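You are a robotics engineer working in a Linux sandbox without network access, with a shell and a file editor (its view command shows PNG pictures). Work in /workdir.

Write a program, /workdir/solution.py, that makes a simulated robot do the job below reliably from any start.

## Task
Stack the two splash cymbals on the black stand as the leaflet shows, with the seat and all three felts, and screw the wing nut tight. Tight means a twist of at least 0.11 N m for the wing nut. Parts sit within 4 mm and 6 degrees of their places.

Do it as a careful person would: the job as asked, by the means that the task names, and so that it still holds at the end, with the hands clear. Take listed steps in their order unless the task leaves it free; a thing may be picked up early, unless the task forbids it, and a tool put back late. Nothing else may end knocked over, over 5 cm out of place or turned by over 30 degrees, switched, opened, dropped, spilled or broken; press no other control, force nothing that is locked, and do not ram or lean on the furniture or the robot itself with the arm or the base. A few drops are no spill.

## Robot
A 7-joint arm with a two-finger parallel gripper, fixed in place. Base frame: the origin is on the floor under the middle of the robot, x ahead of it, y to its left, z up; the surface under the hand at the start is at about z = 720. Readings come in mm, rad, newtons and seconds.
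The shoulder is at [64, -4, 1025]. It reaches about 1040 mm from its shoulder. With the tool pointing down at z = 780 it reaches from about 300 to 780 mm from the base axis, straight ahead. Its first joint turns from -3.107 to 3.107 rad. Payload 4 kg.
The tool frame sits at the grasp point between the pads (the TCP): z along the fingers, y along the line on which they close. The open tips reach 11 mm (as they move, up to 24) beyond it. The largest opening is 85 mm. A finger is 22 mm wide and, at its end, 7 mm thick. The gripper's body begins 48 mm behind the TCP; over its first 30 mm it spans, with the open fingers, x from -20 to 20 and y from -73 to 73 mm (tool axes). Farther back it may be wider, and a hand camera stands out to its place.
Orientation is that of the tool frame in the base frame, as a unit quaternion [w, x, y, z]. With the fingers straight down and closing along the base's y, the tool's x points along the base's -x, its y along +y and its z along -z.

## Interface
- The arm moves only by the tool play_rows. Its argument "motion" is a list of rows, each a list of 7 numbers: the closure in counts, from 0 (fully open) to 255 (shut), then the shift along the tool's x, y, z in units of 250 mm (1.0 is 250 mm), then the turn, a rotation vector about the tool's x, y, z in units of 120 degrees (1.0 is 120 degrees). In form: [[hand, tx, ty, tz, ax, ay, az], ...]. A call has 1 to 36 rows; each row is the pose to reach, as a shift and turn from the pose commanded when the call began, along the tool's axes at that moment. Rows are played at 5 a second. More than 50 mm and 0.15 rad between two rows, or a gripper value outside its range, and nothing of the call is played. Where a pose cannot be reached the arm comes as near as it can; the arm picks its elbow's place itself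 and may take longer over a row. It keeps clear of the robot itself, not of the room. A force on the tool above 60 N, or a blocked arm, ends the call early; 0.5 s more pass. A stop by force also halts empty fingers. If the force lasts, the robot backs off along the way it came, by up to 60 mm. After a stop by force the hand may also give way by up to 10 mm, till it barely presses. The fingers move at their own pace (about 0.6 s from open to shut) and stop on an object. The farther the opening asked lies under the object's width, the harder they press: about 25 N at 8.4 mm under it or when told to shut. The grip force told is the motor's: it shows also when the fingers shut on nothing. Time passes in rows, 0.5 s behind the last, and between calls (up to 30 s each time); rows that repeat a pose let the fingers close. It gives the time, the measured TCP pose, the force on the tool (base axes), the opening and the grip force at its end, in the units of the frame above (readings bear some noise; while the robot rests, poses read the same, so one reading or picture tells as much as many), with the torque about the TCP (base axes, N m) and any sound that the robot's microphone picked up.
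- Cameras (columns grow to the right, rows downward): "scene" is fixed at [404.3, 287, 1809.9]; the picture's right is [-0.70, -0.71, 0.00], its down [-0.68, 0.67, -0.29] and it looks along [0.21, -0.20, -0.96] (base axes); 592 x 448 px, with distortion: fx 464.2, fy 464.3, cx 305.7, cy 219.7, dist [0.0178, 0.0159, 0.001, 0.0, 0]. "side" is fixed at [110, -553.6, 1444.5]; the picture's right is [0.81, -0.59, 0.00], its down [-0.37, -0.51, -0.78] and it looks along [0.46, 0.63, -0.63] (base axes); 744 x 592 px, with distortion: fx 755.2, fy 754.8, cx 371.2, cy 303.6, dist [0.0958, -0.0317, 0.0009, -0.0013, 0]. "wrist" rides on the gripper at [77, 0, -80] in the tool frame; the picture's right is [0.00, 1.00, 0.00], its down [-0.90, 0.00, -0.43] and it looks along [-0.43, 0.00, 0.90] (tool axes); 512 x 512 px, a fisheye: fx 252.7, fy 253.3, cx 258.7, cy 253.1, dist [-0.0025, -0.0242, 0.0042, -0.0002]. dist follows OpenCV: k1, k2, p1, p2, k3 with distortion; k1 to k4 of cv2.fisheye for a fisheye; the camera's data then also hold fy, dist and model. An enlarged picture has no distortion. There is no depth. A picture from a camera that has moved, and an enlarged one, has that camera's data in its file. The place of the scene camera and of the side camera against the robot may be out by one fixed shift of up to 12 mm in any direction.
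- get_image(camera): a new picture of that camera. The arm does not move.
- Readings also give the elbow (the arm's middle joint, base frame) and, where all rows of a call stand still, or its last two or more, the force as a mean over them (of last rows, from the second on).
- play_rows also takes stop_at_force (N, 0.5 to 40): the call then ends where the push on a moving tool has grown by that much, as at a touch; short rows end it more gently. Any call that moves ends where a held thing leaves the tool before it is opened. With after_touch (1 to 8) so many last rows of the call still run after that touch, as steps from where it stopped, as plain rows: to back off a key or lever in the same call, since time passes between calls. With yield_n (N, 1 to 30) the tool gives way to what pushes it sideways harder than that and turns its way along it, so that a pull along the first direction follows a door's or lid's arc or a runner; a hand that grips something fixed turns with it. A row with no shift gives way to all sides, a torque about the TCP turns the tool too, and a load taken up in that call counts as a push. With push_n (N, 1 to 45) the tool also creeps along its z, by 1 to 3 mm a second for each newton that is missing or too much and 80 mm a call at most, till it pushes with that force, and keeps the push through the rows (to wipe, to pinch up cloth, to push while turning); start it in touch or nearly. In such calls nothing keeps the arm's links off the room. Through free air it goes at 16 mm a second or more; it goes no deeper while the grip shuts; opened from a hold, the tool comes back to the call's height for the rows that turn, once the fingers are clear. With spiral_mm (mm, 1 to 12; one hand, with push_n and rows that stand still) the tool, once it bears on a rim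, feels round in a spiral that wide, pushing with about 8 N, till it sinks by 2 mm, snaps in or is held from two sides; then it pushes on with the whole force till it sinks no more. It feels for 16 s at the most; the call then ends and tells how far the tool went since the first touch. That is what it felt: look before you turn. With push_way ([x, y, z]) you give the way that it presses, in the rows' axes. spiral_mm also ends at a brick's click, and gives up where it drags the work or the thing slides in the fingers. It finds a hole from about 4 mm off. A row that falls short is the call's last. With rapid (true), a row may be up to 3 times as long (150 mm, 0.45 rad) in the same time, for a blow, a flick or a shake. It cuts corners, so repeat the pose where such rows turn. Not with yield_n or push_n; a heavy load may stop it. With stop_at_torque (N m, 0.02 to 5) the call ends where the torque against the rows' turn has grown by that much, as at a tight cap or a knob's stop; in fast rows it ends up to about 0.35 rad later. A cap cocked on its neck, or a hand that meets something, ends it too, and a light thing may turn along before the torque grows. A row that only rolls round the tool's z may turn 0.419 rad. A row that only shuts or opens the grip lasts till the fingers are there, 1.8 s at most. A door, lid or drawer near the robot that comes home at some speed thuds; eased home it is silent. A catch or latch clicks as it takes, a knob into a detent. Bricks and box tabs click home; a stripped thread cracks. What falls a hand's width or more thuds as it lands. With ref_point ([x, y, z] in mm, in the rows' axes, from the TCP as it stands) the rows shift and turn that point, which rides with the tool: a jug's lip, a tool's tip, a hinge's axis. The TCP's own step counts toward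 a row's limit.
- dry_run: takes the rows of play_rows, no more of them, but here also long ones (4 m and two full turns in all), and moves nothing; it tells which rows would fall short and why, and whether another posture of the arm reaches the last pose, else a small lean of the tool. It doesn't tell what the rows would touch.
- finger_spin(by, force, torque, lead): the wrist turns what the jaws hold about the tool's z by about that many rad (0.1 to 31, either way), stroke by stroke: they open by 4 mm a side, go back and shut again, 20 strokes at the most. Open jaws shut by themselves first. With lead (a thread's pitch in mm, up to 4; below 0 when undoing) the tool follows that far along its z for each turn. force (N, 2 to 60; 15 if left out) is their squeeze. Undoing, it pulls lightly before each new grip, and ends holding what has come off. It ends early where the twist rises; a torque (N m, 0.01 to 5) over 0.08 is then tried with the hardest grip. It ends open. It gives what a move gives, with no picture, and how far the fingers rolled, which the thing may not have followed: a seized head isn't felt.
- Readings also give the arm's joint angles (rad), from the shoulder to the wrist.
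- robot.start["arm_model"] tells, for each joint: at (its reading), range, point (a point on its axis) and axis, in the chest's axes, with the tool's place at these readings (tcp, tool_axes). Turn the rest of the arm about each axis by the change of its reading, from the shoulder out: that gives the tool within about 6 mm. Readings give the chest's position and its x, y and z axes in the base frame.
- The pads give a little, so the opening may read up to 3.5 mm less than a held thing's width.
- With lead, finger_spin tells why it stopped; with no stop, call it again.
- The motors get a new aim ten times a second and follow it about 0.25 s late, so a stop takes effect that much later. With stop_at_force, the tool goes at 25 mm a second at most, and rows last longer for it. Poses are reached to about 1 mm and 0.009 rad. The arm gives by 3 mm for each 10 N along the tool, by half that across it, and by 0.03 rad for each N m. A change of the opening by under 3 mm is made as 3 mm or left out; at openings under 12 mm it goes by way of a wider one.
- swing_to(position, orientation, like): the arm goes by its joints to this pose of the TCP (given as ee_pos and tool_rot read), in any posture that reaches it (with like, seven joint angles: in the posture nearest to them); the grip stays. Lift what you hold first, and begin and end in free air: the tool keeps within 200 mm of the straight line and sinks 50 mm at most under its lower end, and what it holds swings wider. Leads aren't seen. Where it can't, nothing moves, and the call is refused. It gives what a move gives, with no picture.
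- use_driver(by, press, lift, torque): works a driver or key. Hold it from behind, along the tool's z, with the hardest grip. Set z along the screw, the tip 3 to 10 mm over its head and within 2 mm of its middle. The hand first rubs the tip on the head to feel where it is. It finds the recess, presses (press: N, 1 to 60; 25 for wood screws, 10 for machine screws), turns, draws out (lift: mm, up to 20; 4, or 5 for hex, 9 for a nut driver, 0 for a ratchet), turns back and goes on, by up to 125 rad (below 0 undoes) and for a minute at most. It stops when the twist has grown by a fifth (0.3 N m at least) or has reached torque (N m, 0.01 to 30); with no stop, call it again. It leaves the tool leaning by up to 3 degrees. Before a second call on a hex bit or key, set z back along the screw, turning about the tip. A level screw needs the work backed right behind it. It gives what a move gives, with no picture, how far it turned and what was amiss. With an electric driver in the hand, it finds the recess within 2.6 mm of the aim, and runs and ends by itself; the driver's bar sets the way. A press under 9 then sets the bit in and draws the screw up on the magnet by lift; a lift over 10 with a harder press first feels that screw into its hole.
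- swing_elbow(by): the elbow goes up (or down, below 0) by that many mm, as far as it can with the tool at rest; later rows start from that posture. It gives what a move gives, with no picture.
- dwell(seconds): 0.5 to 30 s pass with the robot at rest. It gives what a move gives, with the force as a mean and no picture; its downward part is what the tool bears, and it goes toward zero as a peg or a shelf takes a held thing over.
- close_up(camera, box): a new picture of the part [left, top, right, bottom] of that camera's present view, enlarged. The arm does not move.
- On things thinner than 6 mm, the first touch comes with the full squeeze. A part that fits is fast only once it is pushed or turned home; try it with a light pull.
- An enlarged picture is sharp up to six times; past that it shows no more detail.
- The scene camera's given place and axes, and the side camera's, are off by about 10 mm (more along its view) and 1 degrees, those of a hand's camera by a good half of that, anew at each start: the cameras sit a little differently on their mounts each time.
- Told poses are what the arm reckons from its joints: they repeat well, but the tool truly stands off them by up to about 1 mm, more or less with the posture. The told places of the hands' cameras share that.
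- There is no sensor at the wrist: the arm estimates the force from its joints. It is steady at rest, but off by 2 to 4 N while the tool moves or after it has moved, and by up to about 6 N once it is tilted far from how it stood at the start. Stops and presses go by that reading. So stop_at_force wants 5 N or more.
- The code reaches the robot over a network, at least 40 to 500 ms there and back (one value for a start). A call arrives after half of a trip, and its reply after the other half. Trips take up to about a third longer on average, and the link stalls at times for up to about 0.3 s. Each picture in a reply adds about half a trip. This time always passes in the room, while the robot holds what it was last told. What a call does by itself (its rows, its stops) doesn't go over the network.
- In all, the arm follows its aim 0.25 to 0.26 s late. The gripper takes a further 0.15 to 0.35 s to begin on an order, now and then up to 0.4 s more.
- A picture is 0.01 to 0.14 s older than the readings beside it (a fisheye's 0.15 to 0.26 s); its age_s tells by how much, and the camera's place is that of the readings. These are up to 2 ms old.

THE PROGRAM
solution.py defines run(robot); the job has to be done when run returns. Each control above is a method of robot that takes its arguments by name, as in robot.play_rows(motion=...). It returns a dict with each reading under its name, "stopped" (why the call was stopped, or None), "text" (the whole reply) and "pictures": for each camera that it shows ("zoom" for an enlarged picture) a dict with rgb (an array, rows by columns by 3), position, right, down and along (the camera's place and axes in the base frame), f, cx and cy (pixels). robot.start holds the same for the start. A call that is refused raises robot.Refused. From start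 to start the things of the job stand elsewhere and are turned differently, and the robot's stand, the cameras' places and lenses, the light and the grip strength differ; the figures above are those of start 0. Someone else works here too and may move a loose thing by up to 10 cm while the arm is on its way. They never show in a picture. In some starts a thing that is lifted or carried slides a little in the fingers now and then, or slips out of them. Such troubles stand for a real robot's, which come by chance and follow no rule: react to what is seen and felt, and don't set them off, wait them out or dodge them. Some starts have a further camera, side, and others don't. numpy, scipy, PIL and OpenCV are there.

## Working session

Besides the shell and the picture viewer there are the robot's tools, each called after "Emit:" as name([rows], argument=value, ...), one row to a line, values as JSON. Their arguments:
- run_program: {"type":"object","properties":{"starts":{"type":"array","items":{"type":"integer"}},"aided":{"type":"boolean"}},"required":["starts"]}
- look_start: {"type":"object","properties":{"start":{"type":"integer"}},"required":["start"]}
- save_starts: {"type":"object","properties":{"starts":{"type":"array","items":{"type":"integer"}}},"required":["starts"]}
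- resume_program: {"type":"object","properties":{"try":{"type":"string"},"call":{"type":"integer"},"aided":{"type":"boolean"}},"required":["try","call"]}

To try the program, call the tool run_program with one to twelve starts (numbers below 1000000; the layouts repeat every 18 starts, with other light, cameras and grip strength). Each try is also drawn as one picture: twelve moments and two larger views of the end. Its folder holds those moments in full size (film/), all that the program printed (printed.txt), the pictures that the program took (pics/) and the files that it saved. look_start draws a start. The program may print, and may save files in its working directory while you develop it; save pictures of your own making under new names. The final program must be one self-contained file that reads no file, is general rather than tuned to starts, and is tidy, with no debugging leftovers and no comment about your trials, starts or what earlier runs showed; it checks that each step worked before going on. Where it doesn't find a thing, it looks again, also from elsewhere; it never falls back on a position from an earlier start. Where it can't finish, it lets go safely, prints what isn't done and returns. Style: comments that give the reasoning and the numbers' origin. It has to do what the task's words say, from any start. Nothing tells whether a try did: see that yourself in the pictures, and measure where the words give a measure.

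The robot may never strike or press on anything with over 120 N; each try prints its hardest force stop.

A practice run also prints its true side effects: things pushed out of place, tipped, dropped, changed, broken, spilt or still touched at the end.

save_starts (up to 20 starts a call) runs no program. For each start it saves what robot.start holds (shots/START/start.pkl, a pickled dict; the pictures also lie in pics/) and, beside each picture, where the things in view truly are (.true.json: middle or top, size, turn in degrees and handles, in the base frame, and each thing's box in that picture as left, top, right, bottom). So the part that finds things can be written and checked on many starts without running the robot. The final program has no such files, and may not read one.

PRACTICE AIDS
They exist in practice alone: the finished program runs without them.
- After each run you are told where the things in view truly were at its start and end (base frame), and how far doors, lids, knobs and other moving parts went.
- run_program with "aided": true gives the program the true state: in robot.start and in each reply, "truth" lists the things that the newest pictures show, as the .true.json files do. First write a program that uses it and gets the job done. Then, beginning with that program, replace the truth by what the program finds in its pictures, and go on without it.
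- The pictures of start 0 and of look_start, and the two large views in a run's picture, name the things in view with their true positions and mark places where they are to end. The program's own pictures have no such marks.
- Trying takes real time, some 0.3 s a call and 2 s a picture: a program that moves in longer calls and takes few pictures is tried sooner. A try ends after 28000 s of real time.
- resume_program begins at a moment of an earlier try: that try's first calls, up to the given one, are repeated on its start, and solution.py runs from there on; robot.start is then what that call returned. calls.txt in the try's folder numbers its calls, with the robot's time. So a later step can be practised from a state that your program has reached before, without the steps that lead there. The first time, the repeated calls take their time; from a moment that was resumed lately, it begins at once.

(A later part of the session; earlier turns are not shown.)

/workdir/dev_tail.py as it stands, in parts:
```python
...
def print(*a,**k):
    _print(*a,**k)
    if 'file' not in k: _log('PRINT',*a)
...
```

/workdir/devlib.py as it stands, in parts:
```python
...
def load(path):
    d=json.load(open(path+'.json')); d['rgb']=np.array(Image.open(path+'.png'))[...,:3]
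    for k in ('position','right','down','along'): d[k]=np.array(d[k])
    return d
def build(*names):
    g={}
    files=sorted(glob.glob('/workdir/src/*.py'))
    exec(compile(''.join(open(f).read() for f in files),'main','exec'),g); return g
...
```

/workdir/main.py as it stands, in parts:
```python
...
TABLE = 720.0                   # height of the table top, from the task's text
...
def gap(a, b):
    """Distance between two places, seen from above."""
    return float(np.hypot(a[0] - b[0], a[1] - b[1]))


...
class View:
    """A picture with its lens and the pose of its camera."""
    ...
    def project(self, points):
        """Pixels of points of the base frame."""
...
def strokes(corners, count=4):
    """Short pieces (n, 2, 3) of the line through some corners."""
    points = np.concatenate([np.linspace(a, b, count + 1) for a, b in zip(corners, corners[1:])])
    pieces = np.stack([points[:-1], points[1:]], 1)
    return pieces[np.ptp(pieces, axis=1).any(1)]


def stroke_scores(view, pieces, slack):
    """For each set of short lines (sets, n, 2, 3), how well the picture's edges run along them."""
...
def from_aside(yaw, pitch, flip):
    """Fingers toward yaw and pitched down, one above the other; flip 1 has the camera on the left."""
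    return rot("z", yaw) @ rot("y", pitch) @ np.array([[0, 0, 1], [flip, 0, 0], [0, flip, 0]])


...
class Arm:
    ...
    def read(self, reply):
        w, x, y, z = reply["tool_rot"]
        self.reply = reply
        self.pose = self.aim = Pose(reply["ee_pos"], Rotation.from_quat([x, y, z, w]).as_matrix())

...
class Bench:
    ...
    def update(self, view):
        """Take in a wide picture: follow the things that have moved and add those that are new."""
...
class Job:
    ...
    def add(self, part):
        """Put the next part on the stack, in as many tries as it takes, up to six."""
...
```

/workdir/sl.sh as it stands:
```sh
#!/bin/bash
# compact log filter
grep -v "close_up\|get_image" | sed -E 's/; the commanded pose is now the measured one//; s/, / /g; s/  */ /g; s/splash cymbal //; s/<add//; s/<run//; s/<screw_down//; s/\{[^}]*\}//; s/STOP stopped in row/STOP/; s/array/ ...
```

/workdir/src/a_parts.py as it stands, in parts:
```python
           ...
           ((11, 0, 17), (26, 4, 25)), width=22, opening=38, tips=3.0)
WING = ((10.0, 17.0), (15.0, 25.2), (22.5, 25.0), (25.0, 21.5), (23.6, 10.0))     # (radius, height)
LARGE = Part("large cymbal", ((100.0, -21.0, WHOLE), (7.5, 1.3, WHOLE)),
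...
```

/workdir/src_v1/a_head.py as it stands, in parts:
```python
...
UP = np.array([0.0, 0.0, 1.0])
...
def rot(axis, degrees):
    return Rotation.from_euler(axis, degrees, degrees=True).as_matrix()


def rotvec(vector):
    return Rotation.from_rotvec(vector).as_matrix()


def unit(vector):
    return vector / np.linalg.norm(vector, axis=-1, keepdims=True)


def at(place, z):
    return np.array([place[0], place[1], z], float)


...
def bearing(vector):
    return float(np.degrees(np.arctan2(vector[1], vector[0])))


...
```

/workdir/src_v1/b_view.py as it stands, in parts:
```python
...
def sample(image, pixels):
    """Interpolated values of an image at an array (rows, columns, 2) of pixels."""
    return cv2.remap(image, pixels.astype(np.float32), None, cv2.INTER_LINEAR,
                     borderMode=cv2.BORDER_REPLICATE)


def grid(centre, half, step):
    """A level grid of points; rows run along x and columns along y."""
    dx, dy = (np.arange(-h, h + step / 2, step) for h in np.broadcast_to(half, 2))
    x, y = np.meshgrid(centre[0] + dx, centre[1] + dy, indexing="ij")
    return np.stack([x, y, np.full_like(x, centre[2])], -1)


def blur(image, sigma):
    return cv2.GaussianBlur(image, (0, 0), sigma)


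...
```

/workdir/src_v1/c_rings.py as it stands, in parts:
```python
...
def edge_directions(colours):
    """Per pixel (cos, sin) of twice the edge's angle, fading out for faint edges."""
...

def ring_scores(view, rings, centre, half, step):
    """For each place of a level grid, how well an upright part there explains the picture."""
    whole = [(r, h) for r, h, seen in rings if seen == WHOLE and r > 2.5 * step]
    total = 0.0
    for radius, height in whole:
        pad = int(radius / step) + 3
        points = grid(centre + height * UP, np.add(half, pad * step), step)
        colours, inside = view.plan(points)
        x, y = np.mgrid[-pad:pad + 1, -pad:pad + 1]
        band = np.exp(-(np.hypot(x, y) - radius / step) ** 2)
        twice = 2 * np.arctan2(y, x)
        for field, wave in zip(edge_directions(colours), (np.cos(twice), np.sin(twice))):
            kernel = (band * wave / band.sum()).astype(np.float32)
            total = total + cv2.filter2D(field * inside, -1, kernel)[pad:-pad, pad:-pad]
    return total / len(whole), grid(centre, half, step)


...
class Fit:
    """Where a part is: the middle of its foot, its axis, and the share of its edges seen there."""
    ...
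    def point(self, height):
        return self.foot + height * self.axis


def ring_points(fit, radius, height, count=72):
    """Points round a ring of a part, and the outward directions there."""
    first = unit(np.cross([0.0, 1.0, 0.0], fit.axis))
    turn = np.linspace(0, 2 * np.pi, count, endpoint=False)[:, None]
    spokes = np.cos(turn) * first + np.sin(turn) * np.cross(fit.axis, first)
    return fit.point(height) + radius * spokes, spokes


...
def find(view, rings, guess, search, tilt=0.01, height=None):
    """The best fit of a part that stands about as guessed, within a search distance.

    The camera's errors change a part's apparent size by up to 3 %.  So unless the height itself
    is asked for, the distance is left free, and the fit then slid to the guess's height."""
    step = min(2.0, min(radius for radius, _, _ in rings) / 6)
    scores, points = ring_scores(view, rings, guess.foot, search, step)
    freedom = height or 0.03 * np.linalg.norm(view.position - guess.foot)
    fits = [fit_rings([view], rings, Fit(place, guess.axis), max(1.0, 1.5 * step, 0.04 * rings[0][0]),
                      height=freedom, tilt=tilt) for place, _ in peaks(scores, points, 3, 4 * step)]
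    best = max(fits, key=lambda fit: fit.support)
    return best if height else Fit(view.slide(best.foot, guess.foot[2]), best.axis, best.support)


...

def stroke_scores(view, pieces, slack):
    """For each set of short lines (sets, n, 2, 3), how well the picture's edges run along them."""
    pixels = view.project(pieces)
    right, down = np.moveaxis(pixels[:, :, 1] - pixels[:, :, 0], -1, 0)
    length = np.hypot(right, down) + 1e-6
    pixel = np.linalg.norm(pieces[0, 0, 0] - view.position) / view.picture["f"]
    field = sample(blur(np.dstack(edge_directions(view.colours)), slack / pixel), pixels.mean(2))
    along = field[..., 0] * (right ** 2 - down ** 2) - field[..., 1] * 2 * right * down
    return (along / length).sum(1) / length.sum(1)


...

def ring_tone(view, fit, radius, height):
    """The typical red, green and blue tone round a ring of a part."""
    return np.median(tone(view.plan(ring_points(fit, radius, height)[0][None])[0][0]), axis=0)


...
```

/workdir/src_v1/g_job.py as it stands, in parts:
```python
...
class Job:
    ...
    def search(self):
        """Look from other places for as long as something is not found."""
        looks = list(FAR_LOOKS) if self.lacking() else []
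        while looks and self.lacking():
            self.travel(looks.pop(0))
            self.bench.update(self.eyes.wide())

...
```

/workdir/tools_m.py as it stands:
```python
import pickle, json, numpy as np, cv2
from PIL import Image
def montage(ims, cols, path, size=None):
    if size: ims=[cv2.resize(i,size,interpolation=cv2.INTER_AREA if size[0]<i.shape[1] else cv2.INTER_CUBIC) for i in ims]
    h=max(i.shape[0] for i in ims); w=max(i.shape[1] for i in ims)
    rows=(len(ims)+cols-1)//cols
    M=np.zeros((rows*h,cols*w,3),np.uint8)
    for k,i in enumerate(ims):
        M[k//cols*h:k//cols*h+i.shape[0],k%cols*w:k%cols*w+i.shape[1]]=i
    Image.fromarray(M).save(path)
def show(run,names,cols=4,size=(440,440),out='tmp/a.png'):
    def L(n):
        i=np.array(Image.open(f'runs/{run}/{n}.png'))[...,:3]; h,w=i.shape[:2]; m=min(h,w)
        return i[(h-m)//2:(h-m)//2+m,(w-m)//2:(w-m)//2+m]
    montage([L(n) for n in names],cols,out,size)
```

```bash
cd /workdir && for s in 44 47; do echo == $s; grep "turn<screw\|grip<screw\|NUT\|TRUE wing\|TRUE cymbal st" runs/016_start$s/log.txt | awk '$1>560' | sed -n 1,400p | sed -E 's/p \[[^]]*\] F \[[^]]*\]//; s/q3\/7 [-0-9.]+ //' | W=100 ./sl.sh | awk '/ 866.0\]/{f=1} f&&n<42{print; n++}'; done
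```

```text
== 44
 688.0 TRUE wing nut [632.0 9.0 866.0] tilt 0 yaw 1.0 [854.0 879.0]
 690.1 #310 grip 3 Tz -0.06 w 69.5 0.0 -0.251 
 690.1 NUT (([631.2 8.8 853.9]) 0.96 2.0)
 692.9 NUT (([631. 8.8 853.5]) 0.98 0.0)
 697.1 #315 grip 3 Tz 0.06 w 22.0 37.5 0.019 
 698.2 #316 turn 1 Tz 0.16 w 22.0 38.0 -0.082 
 700.0 #317 turn 11  Tz -0.04 w 22.0 38.3 -0.449 STOP 5 T
 702.4 #318 grip 3 Tz 0.02 w 69.9 0.0 -0.447 
 702.4 NUT (([630.9 8.8 853.9]) 0.95 176.0)
 705.3 NUT (([630.9 8.5 853.3]) 0.97 174.0)
 709.5 #323 grip 3 Tz -0.07 w 22.0 37.9 -0.065 
 710.6 #324 turn 1 Tz 0.02 w 22.0 38.2 -0.168 
 712.4 #325 turn 10  Tz -0.05 w 21.7 37.6 -0.489 STOP 5 T
 714.7 #326 grip 3 Tz 0.0 w 69.9 0.0 -0.487 
 714.7 NUT (([630.8 8.7 854. ]) 0.96 170.0)
 717.5 NUT (([630.9 8.7 853.5]) 0.96 168.0)
 721.9 #331 grip 3 Tz 0.11 w 22.0 37.9 -0.157 
 723.2 #332 turn 1 Tz 0.33 w 22.0 37.3 -0.258 
 725.8 #333 turn 10  Tz 0.15 w 22.0 37.4 -0.808 STOP 7 T
 725.8 TRUE cymbal stand [631.0 8.0 795.0] tilt 0 yaw -96.0 [720.0 871.0]
 725.8 TRUE wing nut [631.0 8.0 866.0] tilt 0 yaw -17.0 [854.0 879.0]
 728.1 #334 grip 3 Tz 0.08 w 70.3 0.0 -0.805 
 728.1 NUT (([629.5 8.4 853.7]) 0.97 162.0)
 731.2 NUT (([629.9 8.1 853.8]) 0.95 162.0)
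 735.7 #339 grip 3 Tz 0.15 w 22.0 37.9 -0.278 
 736.9 #340 turn 1 Tz 0.02 w 22.0 38.1 -0.38 
 738.5 #341 turn 9  Tz 0.02 w 22.0 38.4 -0.583 STOP 4 T
 740.8 #342 grip 3 Tz 0.09 w 70.3 0.1 -0.581 
 740.8 NUT (([629.7 8.1 854. ]) 0.95 166.0)
 743.4 NUT (([629.7 8.2 853.6]) 0.98 166.0)
 747.7 #347 grip 3 Tz 0.07 w 22.0 37.7 -0.216 
 748.8 #348 turn 1 Tz 0.24 w 22.0 37.3 -0.319 
 751.2 #349 turn 9  Tz 0.09 w 22.0 37.4 -0.853 STOP 6 T
 753.6 #350 grip 3 Tz 0.07 w 70.3 0.1 -0.852 
 753.6 NUT (([629.7 8.5 853.8]) 0.97 160.0)
 756.6 NUT (([629.4 8.2 853.8]) 0.96 160.0)
 761.0 #355 grip 3 Tz 0.04 w 22.0 38.0 -0.311 
 762.2 #356 turn 1 Tz 0.18 w 21.7 37.8 -0.414 
 763.7 #357 turn 8  Tz 0.07 w 22.0 37.6 -0.592 STOP 3 T
 765.7 #358 grip 3 Tz 0.01 w 69.9 0.1 -0.592 
 765.7 NUT (([629.9 7.9 854.1]) 0.94 166.0)
 768.7 NUT (([629.9 8.2 853.5]) 0.98 166.0)
== 47
 619.4 TRUE wing nut [652.0 -36.0 866.0] tilt 0 yaw -39.0 [854.0 879.0]
 621.4 #328 grip 3 Tz -0.12 w 69.9 0.1 -0.738 
 621.4 NUT (([651.2 -37.8 854.5]) 0.95 142.0)
 627.8 NUT (([653.4 -37.5 854.2]) 0.93 142.0)
 631.2 #333 grip 3 Tz -0.14 w 21.9 22.9 2.255 
 632.1 #334 turn 1 Tz -0.09 w 21.9 23.1 2.147 
 633.3 #335 turn 29  Tz -0.1 w 21.6 22.9 1.962 STOP 3 T
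 635.3 #336 grip 3 Tz -0.03 w 70.5 0.1 1.963 
 635.3 NUT (([651.5 -34.6 858.2]) 0.93 130.0)
 636.9 NUT (([653.4 -37.8 854.2]) 0.91 132.0)
 640.4 #341 grip 3 Tz -0.02 w 21.9 23.1 2.075 
 641.2 #342 turn 1 Tz 0.07 w 21.9 22.8 1.965 
 643.0 #343 turn 28  Tz 0.02 w 21.9 22.6 1.447 STOP 6 T
 645.0 #344 grip 3 Tz -0.07 w 69.9 0.1 1.447 
 645.0 NUT (([653. -38.1 854.3]) 0.94 126.0)
 647.4 NUT (([652. -36.3 855.5]) 0.91 126.0)
 650.6 #349 grip 3 Tz -0.15 w 21.9 22.6 2.004 
 651.5 #350 turn 1 Tz -0.08 w 21.9 22.8 1.897 
 653.5 #351 turn 27  Tz -0.06 w 21.9 23.0 1.44 STOP 5 T
 655.5 #352 grip 3 Tz -0.16 w 70.8 0.1 1.442 
 655.5 NUT (([653. -38.3 854.5]) 0.92 126.0)
 657.9 NUT (([653.3 -37.4 854.2]) 0.93 126.0)
 661.9 #357 grip 3 Tz -0.24 w 21.9 22.8 2.009 
 662.7 #358 turn 1 Tz -0.04 w 21.9 22.7 1.904 
 664.5 #359 turn 27  Tz -0.04 w 21.9 22.5 1.48 STOP 4 T
 667.7 #360 grip 3 Tz -0.06 w 70.5 0.0 1.482 
 667.7 NUT (([653.1 -38.2 854.2]) 0.93 126.0)
 670.0 NUT (([652.7 -36.7 855.8]) 0.91 126.0)
 673.5 #365 grip 3 Tz -0.07 w 21.9 22.7 2.009 
 674.3 #366 turn 1 Tz 0.06 w 21.9 22.8 1.906 
 676.2 #367 turn 27  Tz -0.02 w 21.9 22.7 1.47 STOP 5 T
 678.2 #368 grip 3 Tz -0.07 w 70.5 0.1 1.47 
 678.2 NUT (([653.1 -38. 854.2]) 0.91 126.0)
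 680.6 NUT (([653.4 -37.5 854.3]) 0.91 126.0)
 683.9 #373 grip 3 Tz -0.17 w 21.9 22.5 2.009 
 684.7 #374 turn 1 Tz 0.08 w 21.9 23.0 1.906 
 686.5 #375 turn 27  Tz -0.08 w 21.9 23.3 1.487 STOP 4 T
 688.6 #376 grip 3 Tz -0.12 w 70.8 0.2 1.491 
 688.6 NUT (([653. -38.3 854.2]) 0.94 126.0)
 690.9 NUT (([652.8 -36.3 855.7]) 0.92 126.0)
 694.2 #381 grip 3 Tz -0.23 w 21.9 23.2 2.009 
 695.0 #382 turn 1 Tz -0.15 w 21.9 23.0 1.908 
```

```bash
cd /workdir && for s in 44 45 46 47 48 49 50 51 52 53 54 55; do echo -n "$s: "; grep "FIND.* line_up<" runs/016_start$s/log.txt | grep -v "find_rod" | sed -E 's/.*add ([a-z]+) .* d \[ *([-0-9.]+) +([-0-9.]+) +([-0-9.]+) *\] tilt ([0-9.]+).*/\1 \4\/\5/' | tr '\n' ';'; echo -n " H:"; grep HELD runs/016_start$s/log.txt | sed -E 's/.*tilt ([0-9.]+).*/\1/' | tr '\n' ' '; echo; done
python3 - <<'E'
import re,glob,numpy as np
E=[];st=0;n=0
for f in sorted(glob.glob('/workdir/runs/016_*/log.txt')):
    z=None
    for l in open(f):
        m=re.search(r'TRUE wing nut \[(.*?)\].*\[([\d.]+), [\d.]+\]',l)
        if m: z=float(m.group(2)); xy=[float(v) for v in m.group(1).split(',')[:2]]
        m=re.search(r'NUT \(array\(\[(.*?)\]\), ([\d.]+)',l)
        if m and z and z>800:
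            v=[float(x) for x in m.group(1).split(',')]; E.append((v[2]-z,float(m.group(2)),np.hypot(v[0]-xy[0],v[1]-xy[1])))
        if 'turn<screw' in l and 'stop_at_torque' in l and z>855.5: n+=1; st+='STOP' in l
E=np.array(E); print(len(E),np.histogram(E[:,0],np.arange(-4,8))[0], np.percentile(E[:,1],[0,1,5,50]), np.percentile(E[:,2],[50,90,99]), 'false stops',st,n)
E
```

```text
44: seat -0.1/0.1;felt -0.1/1.7;felt 0.9/1.6;felt 1./1.8;nut -0.2/0.2; H:10.6 10.5 10.6 10.6 10.5 10.6 10.7 10.7 
45: seat -0.5/0.6;felt 1./1.2;felt 0.9/1.9;felt 0.7/1.5;nut -0.3/0.5; H:9.4 9.4 9.4 9.1 9.4 10.0 10.0 9.9 
46: seat -0.6/1.3;felt 0.7/1.1;felt 1.1/1.4;felt 1./2.2;nut -0./0.2; H:8.3 8.3 8.3 8.3 8.0 9.4 9.5 9.5 9.1 
47: seat -0.2/1.8;felt 1.4/1.2;felt 1.5/0.8;felt 1.3/1.2;nut 0.1/0.8; H:9.6 9.6 9.7 9.3 10.5 10.6 10.7 10.6 
48: seat 0.2/1.5;felt 1.5/1.2;felt 1.4/0.6;felt 0.7/2.1;nut 0.2/1.0; H:8.7 8.6 8.7 8.7 9.5 9.8 9.7 9.6 
49: seat 0.3/2.0;felt 1./0.6;felt 1.5/1.1;felt 1.2/1.2; H:9.4 9.3 9.3 9.3 9.3 9.9 10.1 10.2 10.2 
50: seat -0.7/0.4;felt 0.7/3.6;felt 0.6/3.6;felt 0.5/0.5;felt 0.4/1.8;felt 0.7/1.9;nut -0.4/0.5; H:9.1 9.1 9.1 9.1 10.6 10.6 10.6 10.6 
51: seat -0.5/0.3;felt 0.3/2.0;felt 0.5/1.8;felt 0.3/2.2; H:14.3 15.2 15.3 14.7 9.9 10.3 10.2 10.2 
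52: seat -1.3/1.0;felt 1./1.4;felt 0.2/2.1;felt 0.6/2.1; H:8.3 15.0 15.2 24.4 24.5 32.8 33.5 29.3 11.3 11.5 11.5 8.2 11.2 11.4 11.4 
53: seat -0.3/0.2;felt 0.5/1.5;felt 0.7/1.7; H:11.4 11.5 11.5 11.5 11.4 8.8 9.0 9.0 9.0 8.2 
54: seat -0.9/0.5;felt 0.2/1.9;felt 0.2/1.9;felt -0.2/2.3;nut -0.5/1.5; H:9.2 9.0 9.1 9.3 11.2 10.8 10.9 10.9 
55: seat -1.2/1.1;felt 0.8/1.8; H:8.3 10.1 10.3 10.3 5.0 
359 [ 6 16 34 83 75 29 20 59 31  5  1] [0.84 0.88 0.91 0.96] [2.24722051 4.         4.90230535] false stops 21 94
```

```bash
cd /workdir && for s in 52 51; do grep -B5 -A3 "fell short" runs/016_start$s/log.txt | W=170 ./sl.sh; echo; done; sed -n 1,12p runs/016_start52/calls.txt | cut -c1-200
```

```text
 73.8 TEXT : [-2.02 0.63 6.83] | torque: [0.02 0.2 0.2] | gripper_width: 12.3 | gripper_force: 43.0 | joint angles: [0.066 0.756 0.01 1.396 -0.019 0.977 -0.068] | elbow: 
 73.8 TRUE cymbal seat [615.0 38.0 828.0] tilt 1 yaw -131.0 [805.0 852.0]
 75.8 #34 grip<let_go<thread 3 p [614.1 37.2 849.1] F [-1.7 0.0 -0.2] Tz 0.17 w 30.0 0.1 q3/7 0.01 -0.068 
 75.8 TRUE cymbal seat [615.0 38.0 828.0] tilt 0 yaw -131.0 [805.0 851.0]
 77.2 #35 move<thread 4 p [610.2 29.6 930.6] F [-1.5 0.8 0.3] Tz 0.28 w 30.0 0.1 q3/7 0.019 -0.07 
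 77.2 PRINT With the seat: the arm fell short of its pose. Looking again.
 78.3 #36 move<withdraw 2 p [609.7 29.4 935.7] F [-0.7 1.8 -0.6] Tz 0.1 w 30.0 0.1 q3/7 0.019 -0.07 
 81.3 #37 swing<travel 0 p [399.9 0.3 1059.6] F [-0.4 0.1 -0.1] Tz 0.2 w 30.0 0.0 q3/7 0.002 0.0 
 83.4 #38 grip<overlook 3 p [400.6 -0.1 1060.3] F [-0.5 1.3 0.2] Tz -0.01 w 85.1 0.0 q3/7 0.003 0.003 

 552.0 #367 grip 3 p [591.9 -56.4 887.4] F [-6.0 -6.4 0.2] Tz -0.04 w 7.6 29.9 q3/7 -0.597 2.161 
 554.5 #368 grip 3 p [591.9 -56.3 887.4] F [3.0 1.5 -1.5] Tz 0.0 w 70.6 0.1 q3/7 -0.597 2.161 
 554.5 NUT (([592. -52. 854.9]) 0.64 86.0)
 557.1 #370 wind_back 9 p [596.9 -45.3 884.9] F [0.0 2.7 -1.0] Tz 0.06 w 70.6 0.0 q3/7 -0.377 1.389 
 557.1 PRINT Stopped: the arm fell short of its pose. Not on the stand: nothing. The wing nut is not tight.
 558.3 #371 move<withdraw 3 p [596.2 -45.2 936.1] F [0.6 1.6 -2.7] Tz 0.06 w 70.6 0.1 q3/7 -0.394 1.41 
 558.3 MOUNT 

1 7.5 s swing_to
2 7.7 s get_image
3 8.0 s close_up
4 8.8 s close_up
5 9.1 s close_up
6 14.9 s swing_to
7 15.1 s get_image
8 25.7 s swing_to
9 25.8 s get_image
10 27.2 s close_up
11 28.0 s close_up
12 28.3 s close_up
```

```bash
cd /workdir && cat > t12.py <<'E'
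from devlib import *
g=build(); globals().update(g)
WING2=((10.0, 17.0), (15.0, 25.2), (22.5, 25.0), (25.0, 21.5), (23.6, 10.0),(11.0,2.5))
def lying_strokes():
    arc=[(11*np.cos(a),11*np.sin(a)) for a in np.linspace(0.3,np.pi-0.3,7)]
    return np.concatenate([strokes([(end*r,2.5,z) for r,z in WING2],3) for end in (1,-1)]+[strokes([(x,y,z) for x,y in arc],1) for z in (0,17)])
def find_fallen(view,place,search):
    outline=lying_strokes()-[0,0,12]
    best=np.array([place[0],place[1],0.,0.])
    rounds=(((search,search,175,20),(3,3,10,20),1.5),((3,3,8,10),(1,1,4,10),0.8),((1,1,3,6),(.5,.5,1.5,3),0.4))
    for spans,steps,slack in rounds:
        trials=best+np.stack(np.meshgrid(*[np.arange(-a,a+b/2,b) for a,b in zip(spans,steps)]),-1).reshape(-1,4)
        frames=Rotation.from_euler('ZX',trials[:,2:],degrees=True).as_matrix()@from_aside(0,0,1)
        middles=np.column_stack([trials[:,:2],np.full(len(trials),TABLE+11)])
        pieces=np.einsum('sij,nkj->snki',frames,outline)+middles[:,None,None]
        scores=stroke_scores(view,pieces,slack); k=scores.argmax(); best=trials[k]
    return best,scores[k],pieces[k]
def zooms(run,tag):
    D,M=pickle.load(open(f'runs/{run}/data.pkl','rb')); seen=set()
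    for d in D:
        if d['tag'].startswith(tag) and d['pic'] not in seen:
            seen.add(d['pic']); yield d
if __name__=='__main__':
  ims=[]
  for s in (49,51,52):
    run=f'016_start{s}'
    P=[load(f[:-4]) for f in sorted(glob.glob(f'runs/{run}/pics/*_zoom.png'))]
    for d in zooms(run,'find_grey'):
        c=[p for p in P if np.allclose(p['along'],d['picture']['along'],atol=2e-3) and np.allclose(p['position'],d['picture']['position'],atol=.2)]
        T=[t for t in d['truth'] if t['name']=='wing nut']
        p=c[-1] if T and T[0]['tilt']>50 else c[0]
        v=View(p); v.position=d['pos']; v.axes=d['axes']
        t0=time.time(); b,sc,pc=find_fallen(v,d['guess'][0],21)
        if sc>0.3 or (T and T[0]['tilt']>50): print(s,d['n'],b,'%.2f'%sc,'up %.2f'%d['support'],T and (T[0]['centre'],T[0]['tilt']),'%.1f'%(time.time()-t0))
        if T and T[0]['tilt']>50 and gap(T[0]['centre'],d['guess'][0])<40:
            im=cv2.resize(p['rgb'],None,fx=2,fy=2,interpolation=cv2.INTER_CUBIC)
            for a,b_ in (v.project(pc)+.5)*2-.5: cv2.line(im,tuple(int(x) for x in a),tuple(int(x) for x in b_),(0,255,255),1)
            h=im.shape[0]; ims.append(im[h//4:3*h//4,h//4:3*h//4].copy())
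  montage(ims,3,'tmp/a.png',(480,480))
E
python3 t12.py
```

```text
49 81 [515. 173.  77.  -4.] 0.11 up 0.47 ([492.0, 151.0, 731.0], 90) 0.4
49 82 [549. 346. 138. -36.] 0.00 up 0.33 ([492.0, 151.0, 731.0], 90) 0.4
49 83 [ 491. -273.    4.  -30.] 0.00 up 0.36 ([492.0, 151.0, 731.0], 90) 0.4
49 84 [683.  172.   73.5 -13. ] 0.12 up 0.40 ([492.0, 151.0, 731.0], 90) 0.4
49 85 [911.  -91.5 -91.5 -20. ] 0.12 up 0.28 ([492.0, 151.0, 731.0], 90) 0.4
49 86 [919.   89.  -86.5 -23. ] 0.29 up 0.41 ([492.0, 151.0, 731.0], 90) 0.4
51 79 [753.5 -53.5  67.5  20. ] 0.33 up 0.87 ([762.0, -55.0, 732.0], 0) 0.4
51 93 [ 644.5   76.5 -114.5   23. ] 0.53 up 0.53 ([646.0, 77.0, 731.0], 90) 0.3
52 93 [1085.  185.   24.  -24.] -0.00 up 0.31 ([588.0, -51.0, 731.0], 90) 0.3
52 94 [578.5 -38.5 -14.    0. ] 0.00 up 0.33 ([588.0, -51.0, 731.0], 90) 0.3
52 95 [ 808.   103.  -161.5  -20. ] 0.17 up 0.15 ([588.0, -51.0, 731.0], 90) 0.3
52 96 [ 699. -311.  104.   30.] 0.02 up 0.25 ([588.0, -51.0, 731.0], 90) 0.3
52 97 [812.   56.  153.5 -17. ] 0.16 up 0.14 ([588.0, -51.0, 731.0], 90) 0.3
52 98 [ 710.5  423.5 -179.    20. ] 0.30 up 0.29 ([588.0, -51.0, 731.0], 90) 0.3
```

View /workdir/tmp/a.png

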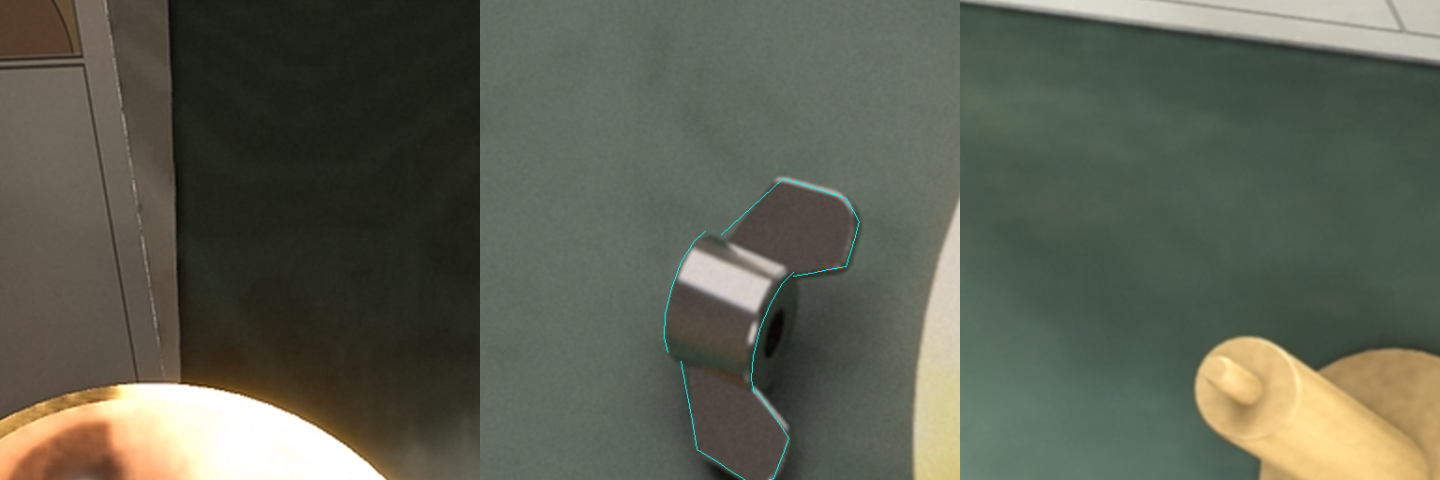

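```bash
cd /workdir && cat >> devlib.py <<'E'
def run_views(g,run,tag=''):
    """(record, View) for the fits saved by a run."""
    D,M=pickle.load(open(f'/workdir/runs/{run}/data.pkl','rb'))
    J=[(f[:-5],json.load(open(f))) for f in sorted(glob.glob(f'/workdir/runs/{run}/pics/*_zoom.json'))]
    k=0
    for d in D:
        q=d['picture']
        for j in range(k,len(J)):
            p=J[j][1]
            if all(np.allclose(p[a],q[a],atol=t) for a,t in (('along',2e-3),('position',.2),('f',.2),('cx',.2),('cy',.2))): k=j; break
        else: continue
        if d['tag'].startswith(tag):
            v=g['View'](load(J[k][0])); v.position=d['pos']; v.axes=d['axes']; yield d,v
E
python3 - <<'E'
import re
s=open('/workdir/t12.py').read()
s=s[:s.index("def zooms")]+'''if __name__=='__main__':
  ims=[]
  for s in (49,51,52):
    for d,v in run_views(g,f'016_start{s}','find_grey_parts_nut'):
        T=[t for t in d['truth'] if t['name']=='wing nut']
        b,sc,pc=find_fallen(v,d['guess'][0],21)
        if sc>0.3 or (T and T[0]['tilt']>50): print(s,d['n'],b,'%.2f'%sc,'up %.2f'%d['support'],T and (T[0]['centre'],T[0]['tilt']))
        if T and T[0]['tilt']>50 and gap(T[0]['centre'],d['guess'][0])<40:
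            im=cv2.resize(v.picture['rgb'],None,fx=2,fy=2,interpolation=cv2.INTER_CUBIC)
            for a,b_ in (v.project(pc)+.5)*2-.5: cv2.line(im,tuple(int(x) for x in a),tuple(int(x) for x in b_),(0,255,255),1)
            h=im.shape[0]; ims.append(im[h//4:3*h//4,h//4:3*h//4].copy())
  montage(ims,3,'tmp/a.png',(400,400))
'''
open('/workdir/t12.py','w').write(s)
E
python3 t12.py; python3 -c "
import json,glob
print(json.load(open(sorted(glob.glob('/workdir/runs/016_start49/pics/*_zoom.json'))[-1])))"
```

```text
49 81 [492. 150.  45.   6.] 0.62 up 0.47 ([492.0, 151.0, 731.0], 90)
49 82 [543. 364. -28.  20.] 0.35 up 0.33 ([492.0, 151.0, 731.0], 90)
49 83 [ 486.  -232.   -30.5  -20. ] 0.31 up 0.36 ([492.0, 151.0, 731.0], 90)
49 84 [ 659.   152.  -145.5  -16. ] 0.18 up 0.40 ([492.0, 151.0, 731.0], 90)
49 85 [ 897.5 -110.   -21.   -20. ] 0.12 up 0.28 ([492.0, 151.0, 731.0], 90)
49 86 [919.   89.  -86.5 -23. ] 0.29 up 0.41 ([492.0, 151.0, 731.0], 90)
51 3 [561.5 106.5 124.   23. ] 0.39 up 0.64 ([777.0, -56.0, 732.0], 0)
51 7 [ 746.5 -160.  -106.     0. ] 0.53 up 0.44 ([777.0, -56.0, 732.0], 0)
51 84 [681.   88.5  84.   23. ] 0.30 up 0.95 ([690.0, 89.0, 732.0], 0)
51 88 [676.  84.  85.  20.] 0.31 up 0.94 ([686.0, 85.0, 732.0], 0)
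51 93 [ 644.5   76.5 -114.5   23. ] 0.53 up 0.53 ([646.0, 77.0, 731.0], 90)
52 8 [ 863.5  404.5 -119.    20. ] 0.36 up 0.39 ([833.0, -123.0, 732.0], 0)
52 11 [ 834.5 -124.5   71.    23. ] 0.44 up 0.42 ([833.0, -123.0, 732.0], 0)
52 14 [ 830.5 -126.   -76.5  -23. ] 0.30 up 0.66 ([833.0, -123.0, 732.0], 0)
52 93 [1048.5  194.5 -164.    23. ] 0.38 up 0.31 ([588.0, -51.0, 731.0], 90)
52 94 [ 566.   -57.  -130.5   36. ] 0.22 up 0.33 ([588.0, -51.0, 731.0], 90)
52 95 [768.   73.   47.5 -10. ] 0.14 up 0.15 ([588.0, -51.0, 731.0], 90)
52 96 [ 685.  -283.    33.5  -24. ] 0.26 up 0.25 ([588.0, -51.0, 731.0], 90)
52 97 [773.   16.  -11.5   3. ] 0.11 up 0.14 ([588.0, -51.0, 731.0], 90)
52 98 [ 710.5  423.5 -179.    20. ] 0.30 up 0.29 ([588.0, -51.0, 731.0], 90)
{'position': [810.5, 94.8, 963.0], 'right': [-0.0078, -1.0, 0.0082], 'down': [-0.9017, 0.0106, 0.432], 'along': [-0.4322, -0.0041, -0.9019], 'f': 727.5, 'cx': 267.1, 'cy': 90.2, 'age_s': 0.208}
```

View /workdir/tmp/a.png

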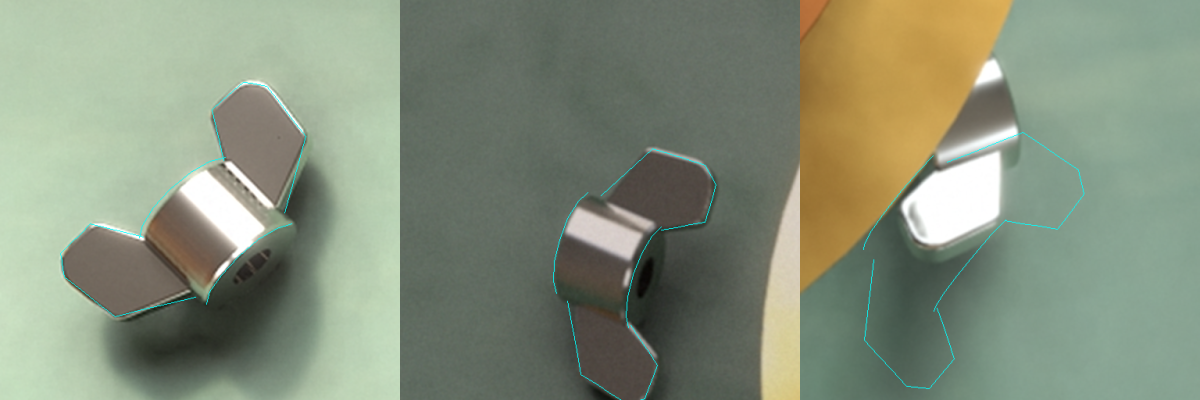

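```bash
cd /workdir && cp -r src src_v2 && for t in seat felt nut; do echo -n "sight $t: "; grep -h "FIND.* sight<.* $t " runs/016_*/log.txt | sed 's/.*sup //' | sort -n | head -6 | tr '\n' ' '; echo; done; for t in seat nut; do echo -n "grey $t: "; grep -h "FIND.* find_grey.* $t " runs/016_*/log.txt | sed 's/.*sup //' | sort -n | awk '{h[int($1*10)]++} END{for(i=0;i<10;i++) printf "%d:%d ",i,h[i]}'; echo; done; grep -h "FIND.*is_on.* \(large\|small\) " runs/016_*/log.txt | sed -E 's/.* d \[(.*)\] tilt/\1/' | tr '\n' ';'; echo; grep -h "FIND.*see_held" runs/016_*/log.txt | sed 's/.*sup //' | sort -n | awk '{h[int($1*10)]++} END{for(i=0;i<10;i++) printf "%d:%d ",i,h[i]}'; grep -h "GRIP" runs/016_*/log.txt | grep -v "(0," | sed -E 's/.*\(([0-9]+), ([-0-9]+), array\(\[(.*)\]\)\)/\1 \2 \3/' | awk -F, '{print $1,$6}' | sort -u | tail -12
```

```text
sight seat: 0.74 0.82 0.82 0.82 0.83 0.84 
sight felt: 0.09 0.14 0.82 0.82 0.85 0.87 
sight nut: 0.88 0.89 0.90 0.90 0.90 0.91 
grey seat: 0:0 1:4 2:14 3:17 4:5 5:3 6:1 7:9 8:9 9:5 
grey nut: 0:0 1:2 2:25 3:34 4:26 5:13 6:7 7:0 8:5 9:19 
 0.1 -0.4  0.  0.2 sup 0.85;0.9 0.1 0.  0.2 sup 0.85;0.9 1.4 0.  0.1 sup 0.84;1.8 1.  0.  0.2 sup 0.67;1.2 2.3 0.  0.3 sup 0.82;2.3 1.8 0.  0.1 sup 0.68;2.8 0.5 0.  0.1 sup 0.86; 1.8 -0.6  0.  0.2 sup 0.87;0.8 0.3 0.  0.5 sup 0.84;1.5 0.  0.  0.5 sup 0.75;2.  1.2 0.  0.1 sup 0.85; 1.9 -0.2  0.  0.3 sup 0.71; 0.7 -1.1  0.  0.2 sup 0.79; 0.5 -2.7  0.  0.2 sup 0.66;0.4 1.1 0.  0.2 sup 0.75;0.7 0.5 0.  0.3 sup 0.77;1.6 1.7 0.  0.6 sup 0.82;-0.5  0.9  0.  0.2 sup 0.69;-1.1  0.6  0.  0.3 sup 0.89;-0.1  1.   0.  0.2 sup 0.86;-0.2  1.9  0.  0.1 sup 0.92;-0.7  0.4  0.  0.1 sup 0.76;1.6 2.4 0.  0.2 sup 0.78;1.1 2.4 0.  0.2 sup 0.74;1.4 2.4 0.  0.2 sup 0.77;1.5 2.6 0.  0.2 sup 0.78;1.6 2.6 0.  0.2 sup 0.77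;1.5 2.2 0.  0.2 sup 0.77;
0:0 1:0 2:3 3:2 4:2 5:0 6:1 7:13 8:44 9:39 15 21 0.6  0.7
15 22 -0.2   1. 
15 23 -0.2   1. 
15 30 -0.2   1. 
15 41 -0.1   0.8
15 46 -0.1   1. 
15 52 -0.1   1. 
15 7 -0.    0.7
15 7 -0.1   0.7
15 70 -0.1   1.2
25 9 0.3  0.8
35 11 0.5  0.6
```

```bash
cd /workdir && python3 - <<'E'
def sub(path, *pairs):
    s=open(path).read()
    for a,b in pairs:
        assert s.count(a)==1,(path,s.count(a),a)
        s=s.replace(a,b)
    open(path,'w').write(s)
open('edit.py','w').write('''def sub(path, *pairs):
    s=open(path).read()
    for a,b in pairs:
        assert s.count(a)==1,(path,s.count(a),a)
        s=s.replace(a,b)
    open(path,'w').write(s)
def between(path,a,b,new):
    s=open(path).read(); assert s.count(a)==1,(s.count(a),a); i=s.index(a); j=s.index(b,i) if b else len(s)
    open(path,'w').write(s[:i]+new+s[j:])
''')
from edit import *
sub('src/a_head.py',('''def at(place, z):''','''def tipping(start, goal):
    """The shortest turn, as a rotation vector, from one direction to another."""
    return np.cross(start, goal) / max(np.sinc(np.arccos(np.clip(start @ goal, -1, 1)) / np.pi), 0.01)


def at(place, z):'''))
sub('src/a_parts.py',('''WING = ((10.0, 17.0), (15.0, 25.2), (22.5, 25.0), (25.0, 21.5), (23.6, 10.0))     # (radius, height)''',
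'''# A wing's outline as (radius, height), from the top of the body round to its foot.
WING = ((10.0, 17.0), (15.0, 25.2), (22.5, 25.0), (25.0, 21.5), (23.6, 10.0), (11.0, 2.5))'''))
between('src/b_view.py','def grid(','def blur','''def grid(centre, half, step, normal=UP):
    """A plane grid of points; when it is level, rows run along x and columns along y."""
    x, y = np.meshgrid(*(np.arange(-h, h + step / 2, step) for h in np.broadcast_to(half, 2)), indexing="ij")
    return centre + np.stack([x, y], -1) @ rotvec(tipping(UP, normal)).T[:2]


''')
sub('src/c_rings.py',
('''def ring_scores(view, rings, centre, half, step):
    """For each place of a level grid, how well an upright part there explains the picture."""''',
'''def ring_scores(view, rings, centre, half, step, axis=UP):
    """For each place of a grid square to a part's axis, how well the part there explains the picture."""'''),
('grid(centre + height * UP, np.add(half, pad * step), step)','grid(centre + height * axis, np.add(half, pad * step), step, axis)'),
('return total / len(whole), grid(centre, half, step)','return total / len(whole), grid(centre, half, step, axis)'),
('ring_scores(view, rings, guess.foot, search, step)','ring_scores(view, rings, guess.foot, search, step, guess.axis)'),
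('''    first = unit(np.cross([0.0, 1.0, 0.0], fit.axis))
    turn = np.linspace(0, 2 * np.pi, count, endpoint=False)[:, None]
    spokes = np.cos(turn) * first + np.sin(turn) * np.cross(fit.axis, first)
''','''    first = unit(np.cross(np.eye(3)[np.abs(fit.axis).argmin()], fit.axis))
    turn = np.linspace(0, 2 * np.pi, count, endpoint=False)[:, None]
    spokes = np.cos(turn) * first + np.sin(turn) * np.cross(fit.axis, first)
'''))
between('src/c_rings.py','def stroke_scores','def ring_tone','''def alignments(view, pieces, slack):
    """For sets of short lines (sets, n, 2, 3), how well the picture's edges run along each of them."""
    pixels = view.project(pieces)
    right, down = np.moveaxis(pixels[:, :, 1] - pixels[:, :, 0], -1, 0)
    length = np.hypot(right, down) + 1e-6
    pixel = np.linalg.norm(pieces[0, 0, 0] - view.position) / view.picture["f"]
    field = sample(blur(np.dstack(edge_directions(view.colours)), slack / pixel), pixels.mean(2))
    along = field[..., 0] * (right ** 2 - down ** 2) - field[..., 1] * 2 * right * down
    return along / length / length.mean(1, keepdims=True)


def wing_bearing(view, nut):
    """The direction of an upright nut's wings."""
    outline = np.concatenate([strokes([(end * r, face, z) for r, z in WING[:-1]])
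                              for end in (1, -1) for face in (2.5, -2.5)])
    angles = np.arange(0.0, 180, 2)
    outlines = np.array([nut.foot + outline @ rot("z", angle).T for angle in angles])
    return float(angles[alignments(view, outlines, 0.5).mean(1).argmax()])


def find_fallen_nut(view, place, search):
    """The best fit of a nut that lies on the table.  It rests on its side, rolled by up to 20 degrees
    onto a wing, or on its head, tipped by 44; each time the axis is 11 mm high at 12 from the foot."""
    arc = [(11 * np.cos(a), 11 * np.sin(a)) for a in np.linspace(0.3, np.pi - 0.3, 7)]
    outline = np.concatenate([strokes([(end * r, 2.5, z - 12) for r, z in WING], 3) for end in (1, -1)]
                             + [strokes([(x, y, z - 12) for x, y in arc], 1) for z in (0, 17)])
    fits = []
    for pitch, roll in ((0, -20), (0, 0), (0, 20), (44, 0)):
        middle, yaw = at(place, TABLE + 11), 0.0
        for half, step, span in ((search, 3.0, 180), (3, 1.0, 9), (1, 0.5, 3)):
            places = grid(middle, half, step).reshape(-1, 1, 1, 1, 3)
            yaws = yaw + np.arange(-span, span + 1, 3 * step)
            turned = np.array([outline @ (from_aside(a, pitch, 1) @ rot("z", roll)).T for a in yaws])
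            pieces = (places + turned).reshape(-1, *outline.shape)
            best = alignments(view, pieces, 0.5 * step).mean(1).argmax()
            middle, yaw = places[best // len(yaws)].ravel(), yaws[best % len(yaws)]
        nudged = pieces[best] + grid(0 * UP, 0.7, 0.35).reshape(-1, 1, 1, 3)
        axis = from_aside(yaw, pitch, 1)[:, 2]
        fits.append(Fit(middle - 12 * axis, axis, float(alignments(view, nudged, 0.2).max(0).mean())))
    return max(fits, key=lambda fit: fit.support)


''')
E
cat > t12.py <<'E'
from devlib import *
g=build(); globals().update(g)
for s in (49,51,52):
    for d,v in run_views(g,f'016_start{s}',''):
        if d['tag'] not in('find_grey_parts_nut','sight_nut'): continue
        T=[t for t in d['truth'] if t['name']=='wing nut']
        t0=time.time(); F=find_fallen_nut(v,d['guess'][0],d['search'])
        if F.support>0.4 or d['tag'][0]=='s': print(s,d['n'],d['tag'][:5],F.point(12),'%.0f %.0f %.2f'%(bearing(F.axis),F.tilt,F.support),'up %.2f'%d['support'],T and (T[0]['centre'],T[0]['tilt']),'%.1f'%(time.time()-t0))
E
python3 t12.py
```

```text
49 3 find_ [603.5  81.  731. ] 87 90 0.50 up 0.93 ([610.0, 88.0, 732.0], 0) 0.9
49 78 sight [619.79  98.98 731.  ] -158 90 0.50 up 0.90 ([610.0, 88.0, 732.0], 0) 0.4
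49 79 sight [615.56  90.88 731.  ] 57 90 0.52 up 0.89 ([610.0, 88.0, 732.0], 0) 0.4
49 81 find_ [491.5 150.  731. ] 44 90 0.88 up 0.47 ([492.0, 151.0, 731.0], 90) 0.9
49 82 find_ [543.  364.5 731. ] -29 90 0.47 up 0.33 ([492.0, 151.0, 731.0], 90) 0.9
49 83 find_ [ 486.  -232.5  731. ] -30 90 0.45 up 0.36 ([492.0, 151.0, 731.0], 90) 1.0
49 86 find_ [902.   76.5 731. ] -18 134 0.43 up 0.41 ([492.0, 151.0, 731.0], 90) 0.8
51 3 find_ [562.5 107.5 731. ] 128 90 0.57 up 0.64 ([777.0, -56.0, 732.0], 0) 0.8
51 4 find_ [748.5 -51.5 731. ] -88 90 0.45 up 0.83 ([777.0, -56.0, 732.0], 0) 0.8
51 7 find_ [ 746.5 -160.   731. ] -105 90 0.62 up 0.44 ([777.0, -56.0, 732.0], 0) 0.8
51 9 find_ [763. -51. 731.] -86 90 0.44 up 0.93 ([777.0, -56.0, 732.0], 0) 0.8
51 76 sight [763.73 -54.14 731.  ] -88 90 0.30 up 0.91 ([777.0, -56.0, 732.0], 0) 0.5
51 77 sight [775.25 -57.79 731.  ] 171 90 0.32 up 0.88 ([777.0, -56.0, 732.0], 0) 0.4
51 79 find_ [747. -53. 731.] 69 90 0.47 up 0.87 ([762.0, -55.0, 732.0], 0) 0.9
51 81 sight [745.15 -58.27 731.  ] 81 90 0.29 up 0.90 ([762.0, -55.0, 732.0], 0) 0.5
51 82 sight [759.95 -56.69 731.  ] 172 90 0.33 up 0.90 ([762.0, -55.0, 732.0], 0) 0.4
51 84 find_ [688.5  89.5 731. ] 22 134 0.58 up 0.95 ([690.0, 89.0, 732.0], 0) 0.9
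51 85 sight [674.65  81.03 731.  ] 32 90 0.27 up 0.93 ([690.0, 89.0, 732.0], 0) 0.5
51 86 sight [681.38  95.54 731.  ] 6 134 0.35 up 0.93 ([690.0, 89.0, 732.0], 0) 0.4
51 88 find_ [683.   84.5 731. ] 27 134 0.61 up 0.94 ([686.0, 85.0, 732.0], 0) 0.9
51 90 sight [691.47  77.5  731.  ] -174 134 0.36 up 0.97 ([686.0, 85.0, 732.0], 0) 0.4
51 91 sight [691.12  81.01 731.  ] -176 134 0.31 up 0.94 ([686.0, 85.0, 732.0], 0) 0.3
51 93 find_ [644.   76.5 731. ] -114 90 0.81 up 0.53 ([646.0, 77.0, 731.0], 90) 0.9
52 3 find_ [ 833.  -123.5  731. ] -18 134 0.46 up 0.65 ([833.0, -123.0, 732.0], 0) 0.9
52 8 find_ [851.  405.5 731. ] -66 90 0.46 up 0.39 ([833.0, -123.0, 732.0], 0) 0.8
52 9 find_ [816.5 519.  731. ] -4 134 0.50 up 0.28 ([833.0, -123.0, 732.0], 0) 0.8
52 10 find_ [534.  147.5 731. ] 154 90 0.44 up 0.30 ([833.0, -123.0, 732.0], 0) 0.8
52 11 find_ [ 835.  -124.5  731. ] 72 90 0.56 up 0.42 ([833.0, -123.0, 732.0], 0) 0.8
52 14 find_ [ 821.5 -122.5  731. ] 69 90 0.42 up 0.66 ([833.0, -123.0, 732.0], 0) 0.8
52 86 sight [ 816.63 -126.67  731.  ] 27 90 0.24 up 0.95 ([833.0, -123.0, 732.0], 0) 0.4
52 87 sight [ 826.84 -125.71  731.  ] 153 90 0.34 up 0.94 ([833.0, -123.0, 732.0], 0) 0.3
52 89 find_ [ 678.5 -130.   731. ] -36 90 0.53 up 0.85 ([681.0, -129.0, 732.0], 0) 0.9
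52 90 sight [ 679.06 -130.86  731.  ] -6 134 0.30 up 0.93 ([681.0, -129.0, 732.0], 0) 0.4
52 91 sight [ 683.18 -135.8   731.  ] 156 90 0.38 up 0.92 ([681.0, -129.0, 732.0], 0) 0.3
52 93 find_ [1088.   227.5  731. ] 123 90 0.45 up 0.31 ([588.0, -51.0, 731.0], 90) 0.9
52 98 find_ [697.5 423.5 731. ] -81 134 0.52 up 0.29 ([588.0, -51.0, 731.0], 90) 0.8
```

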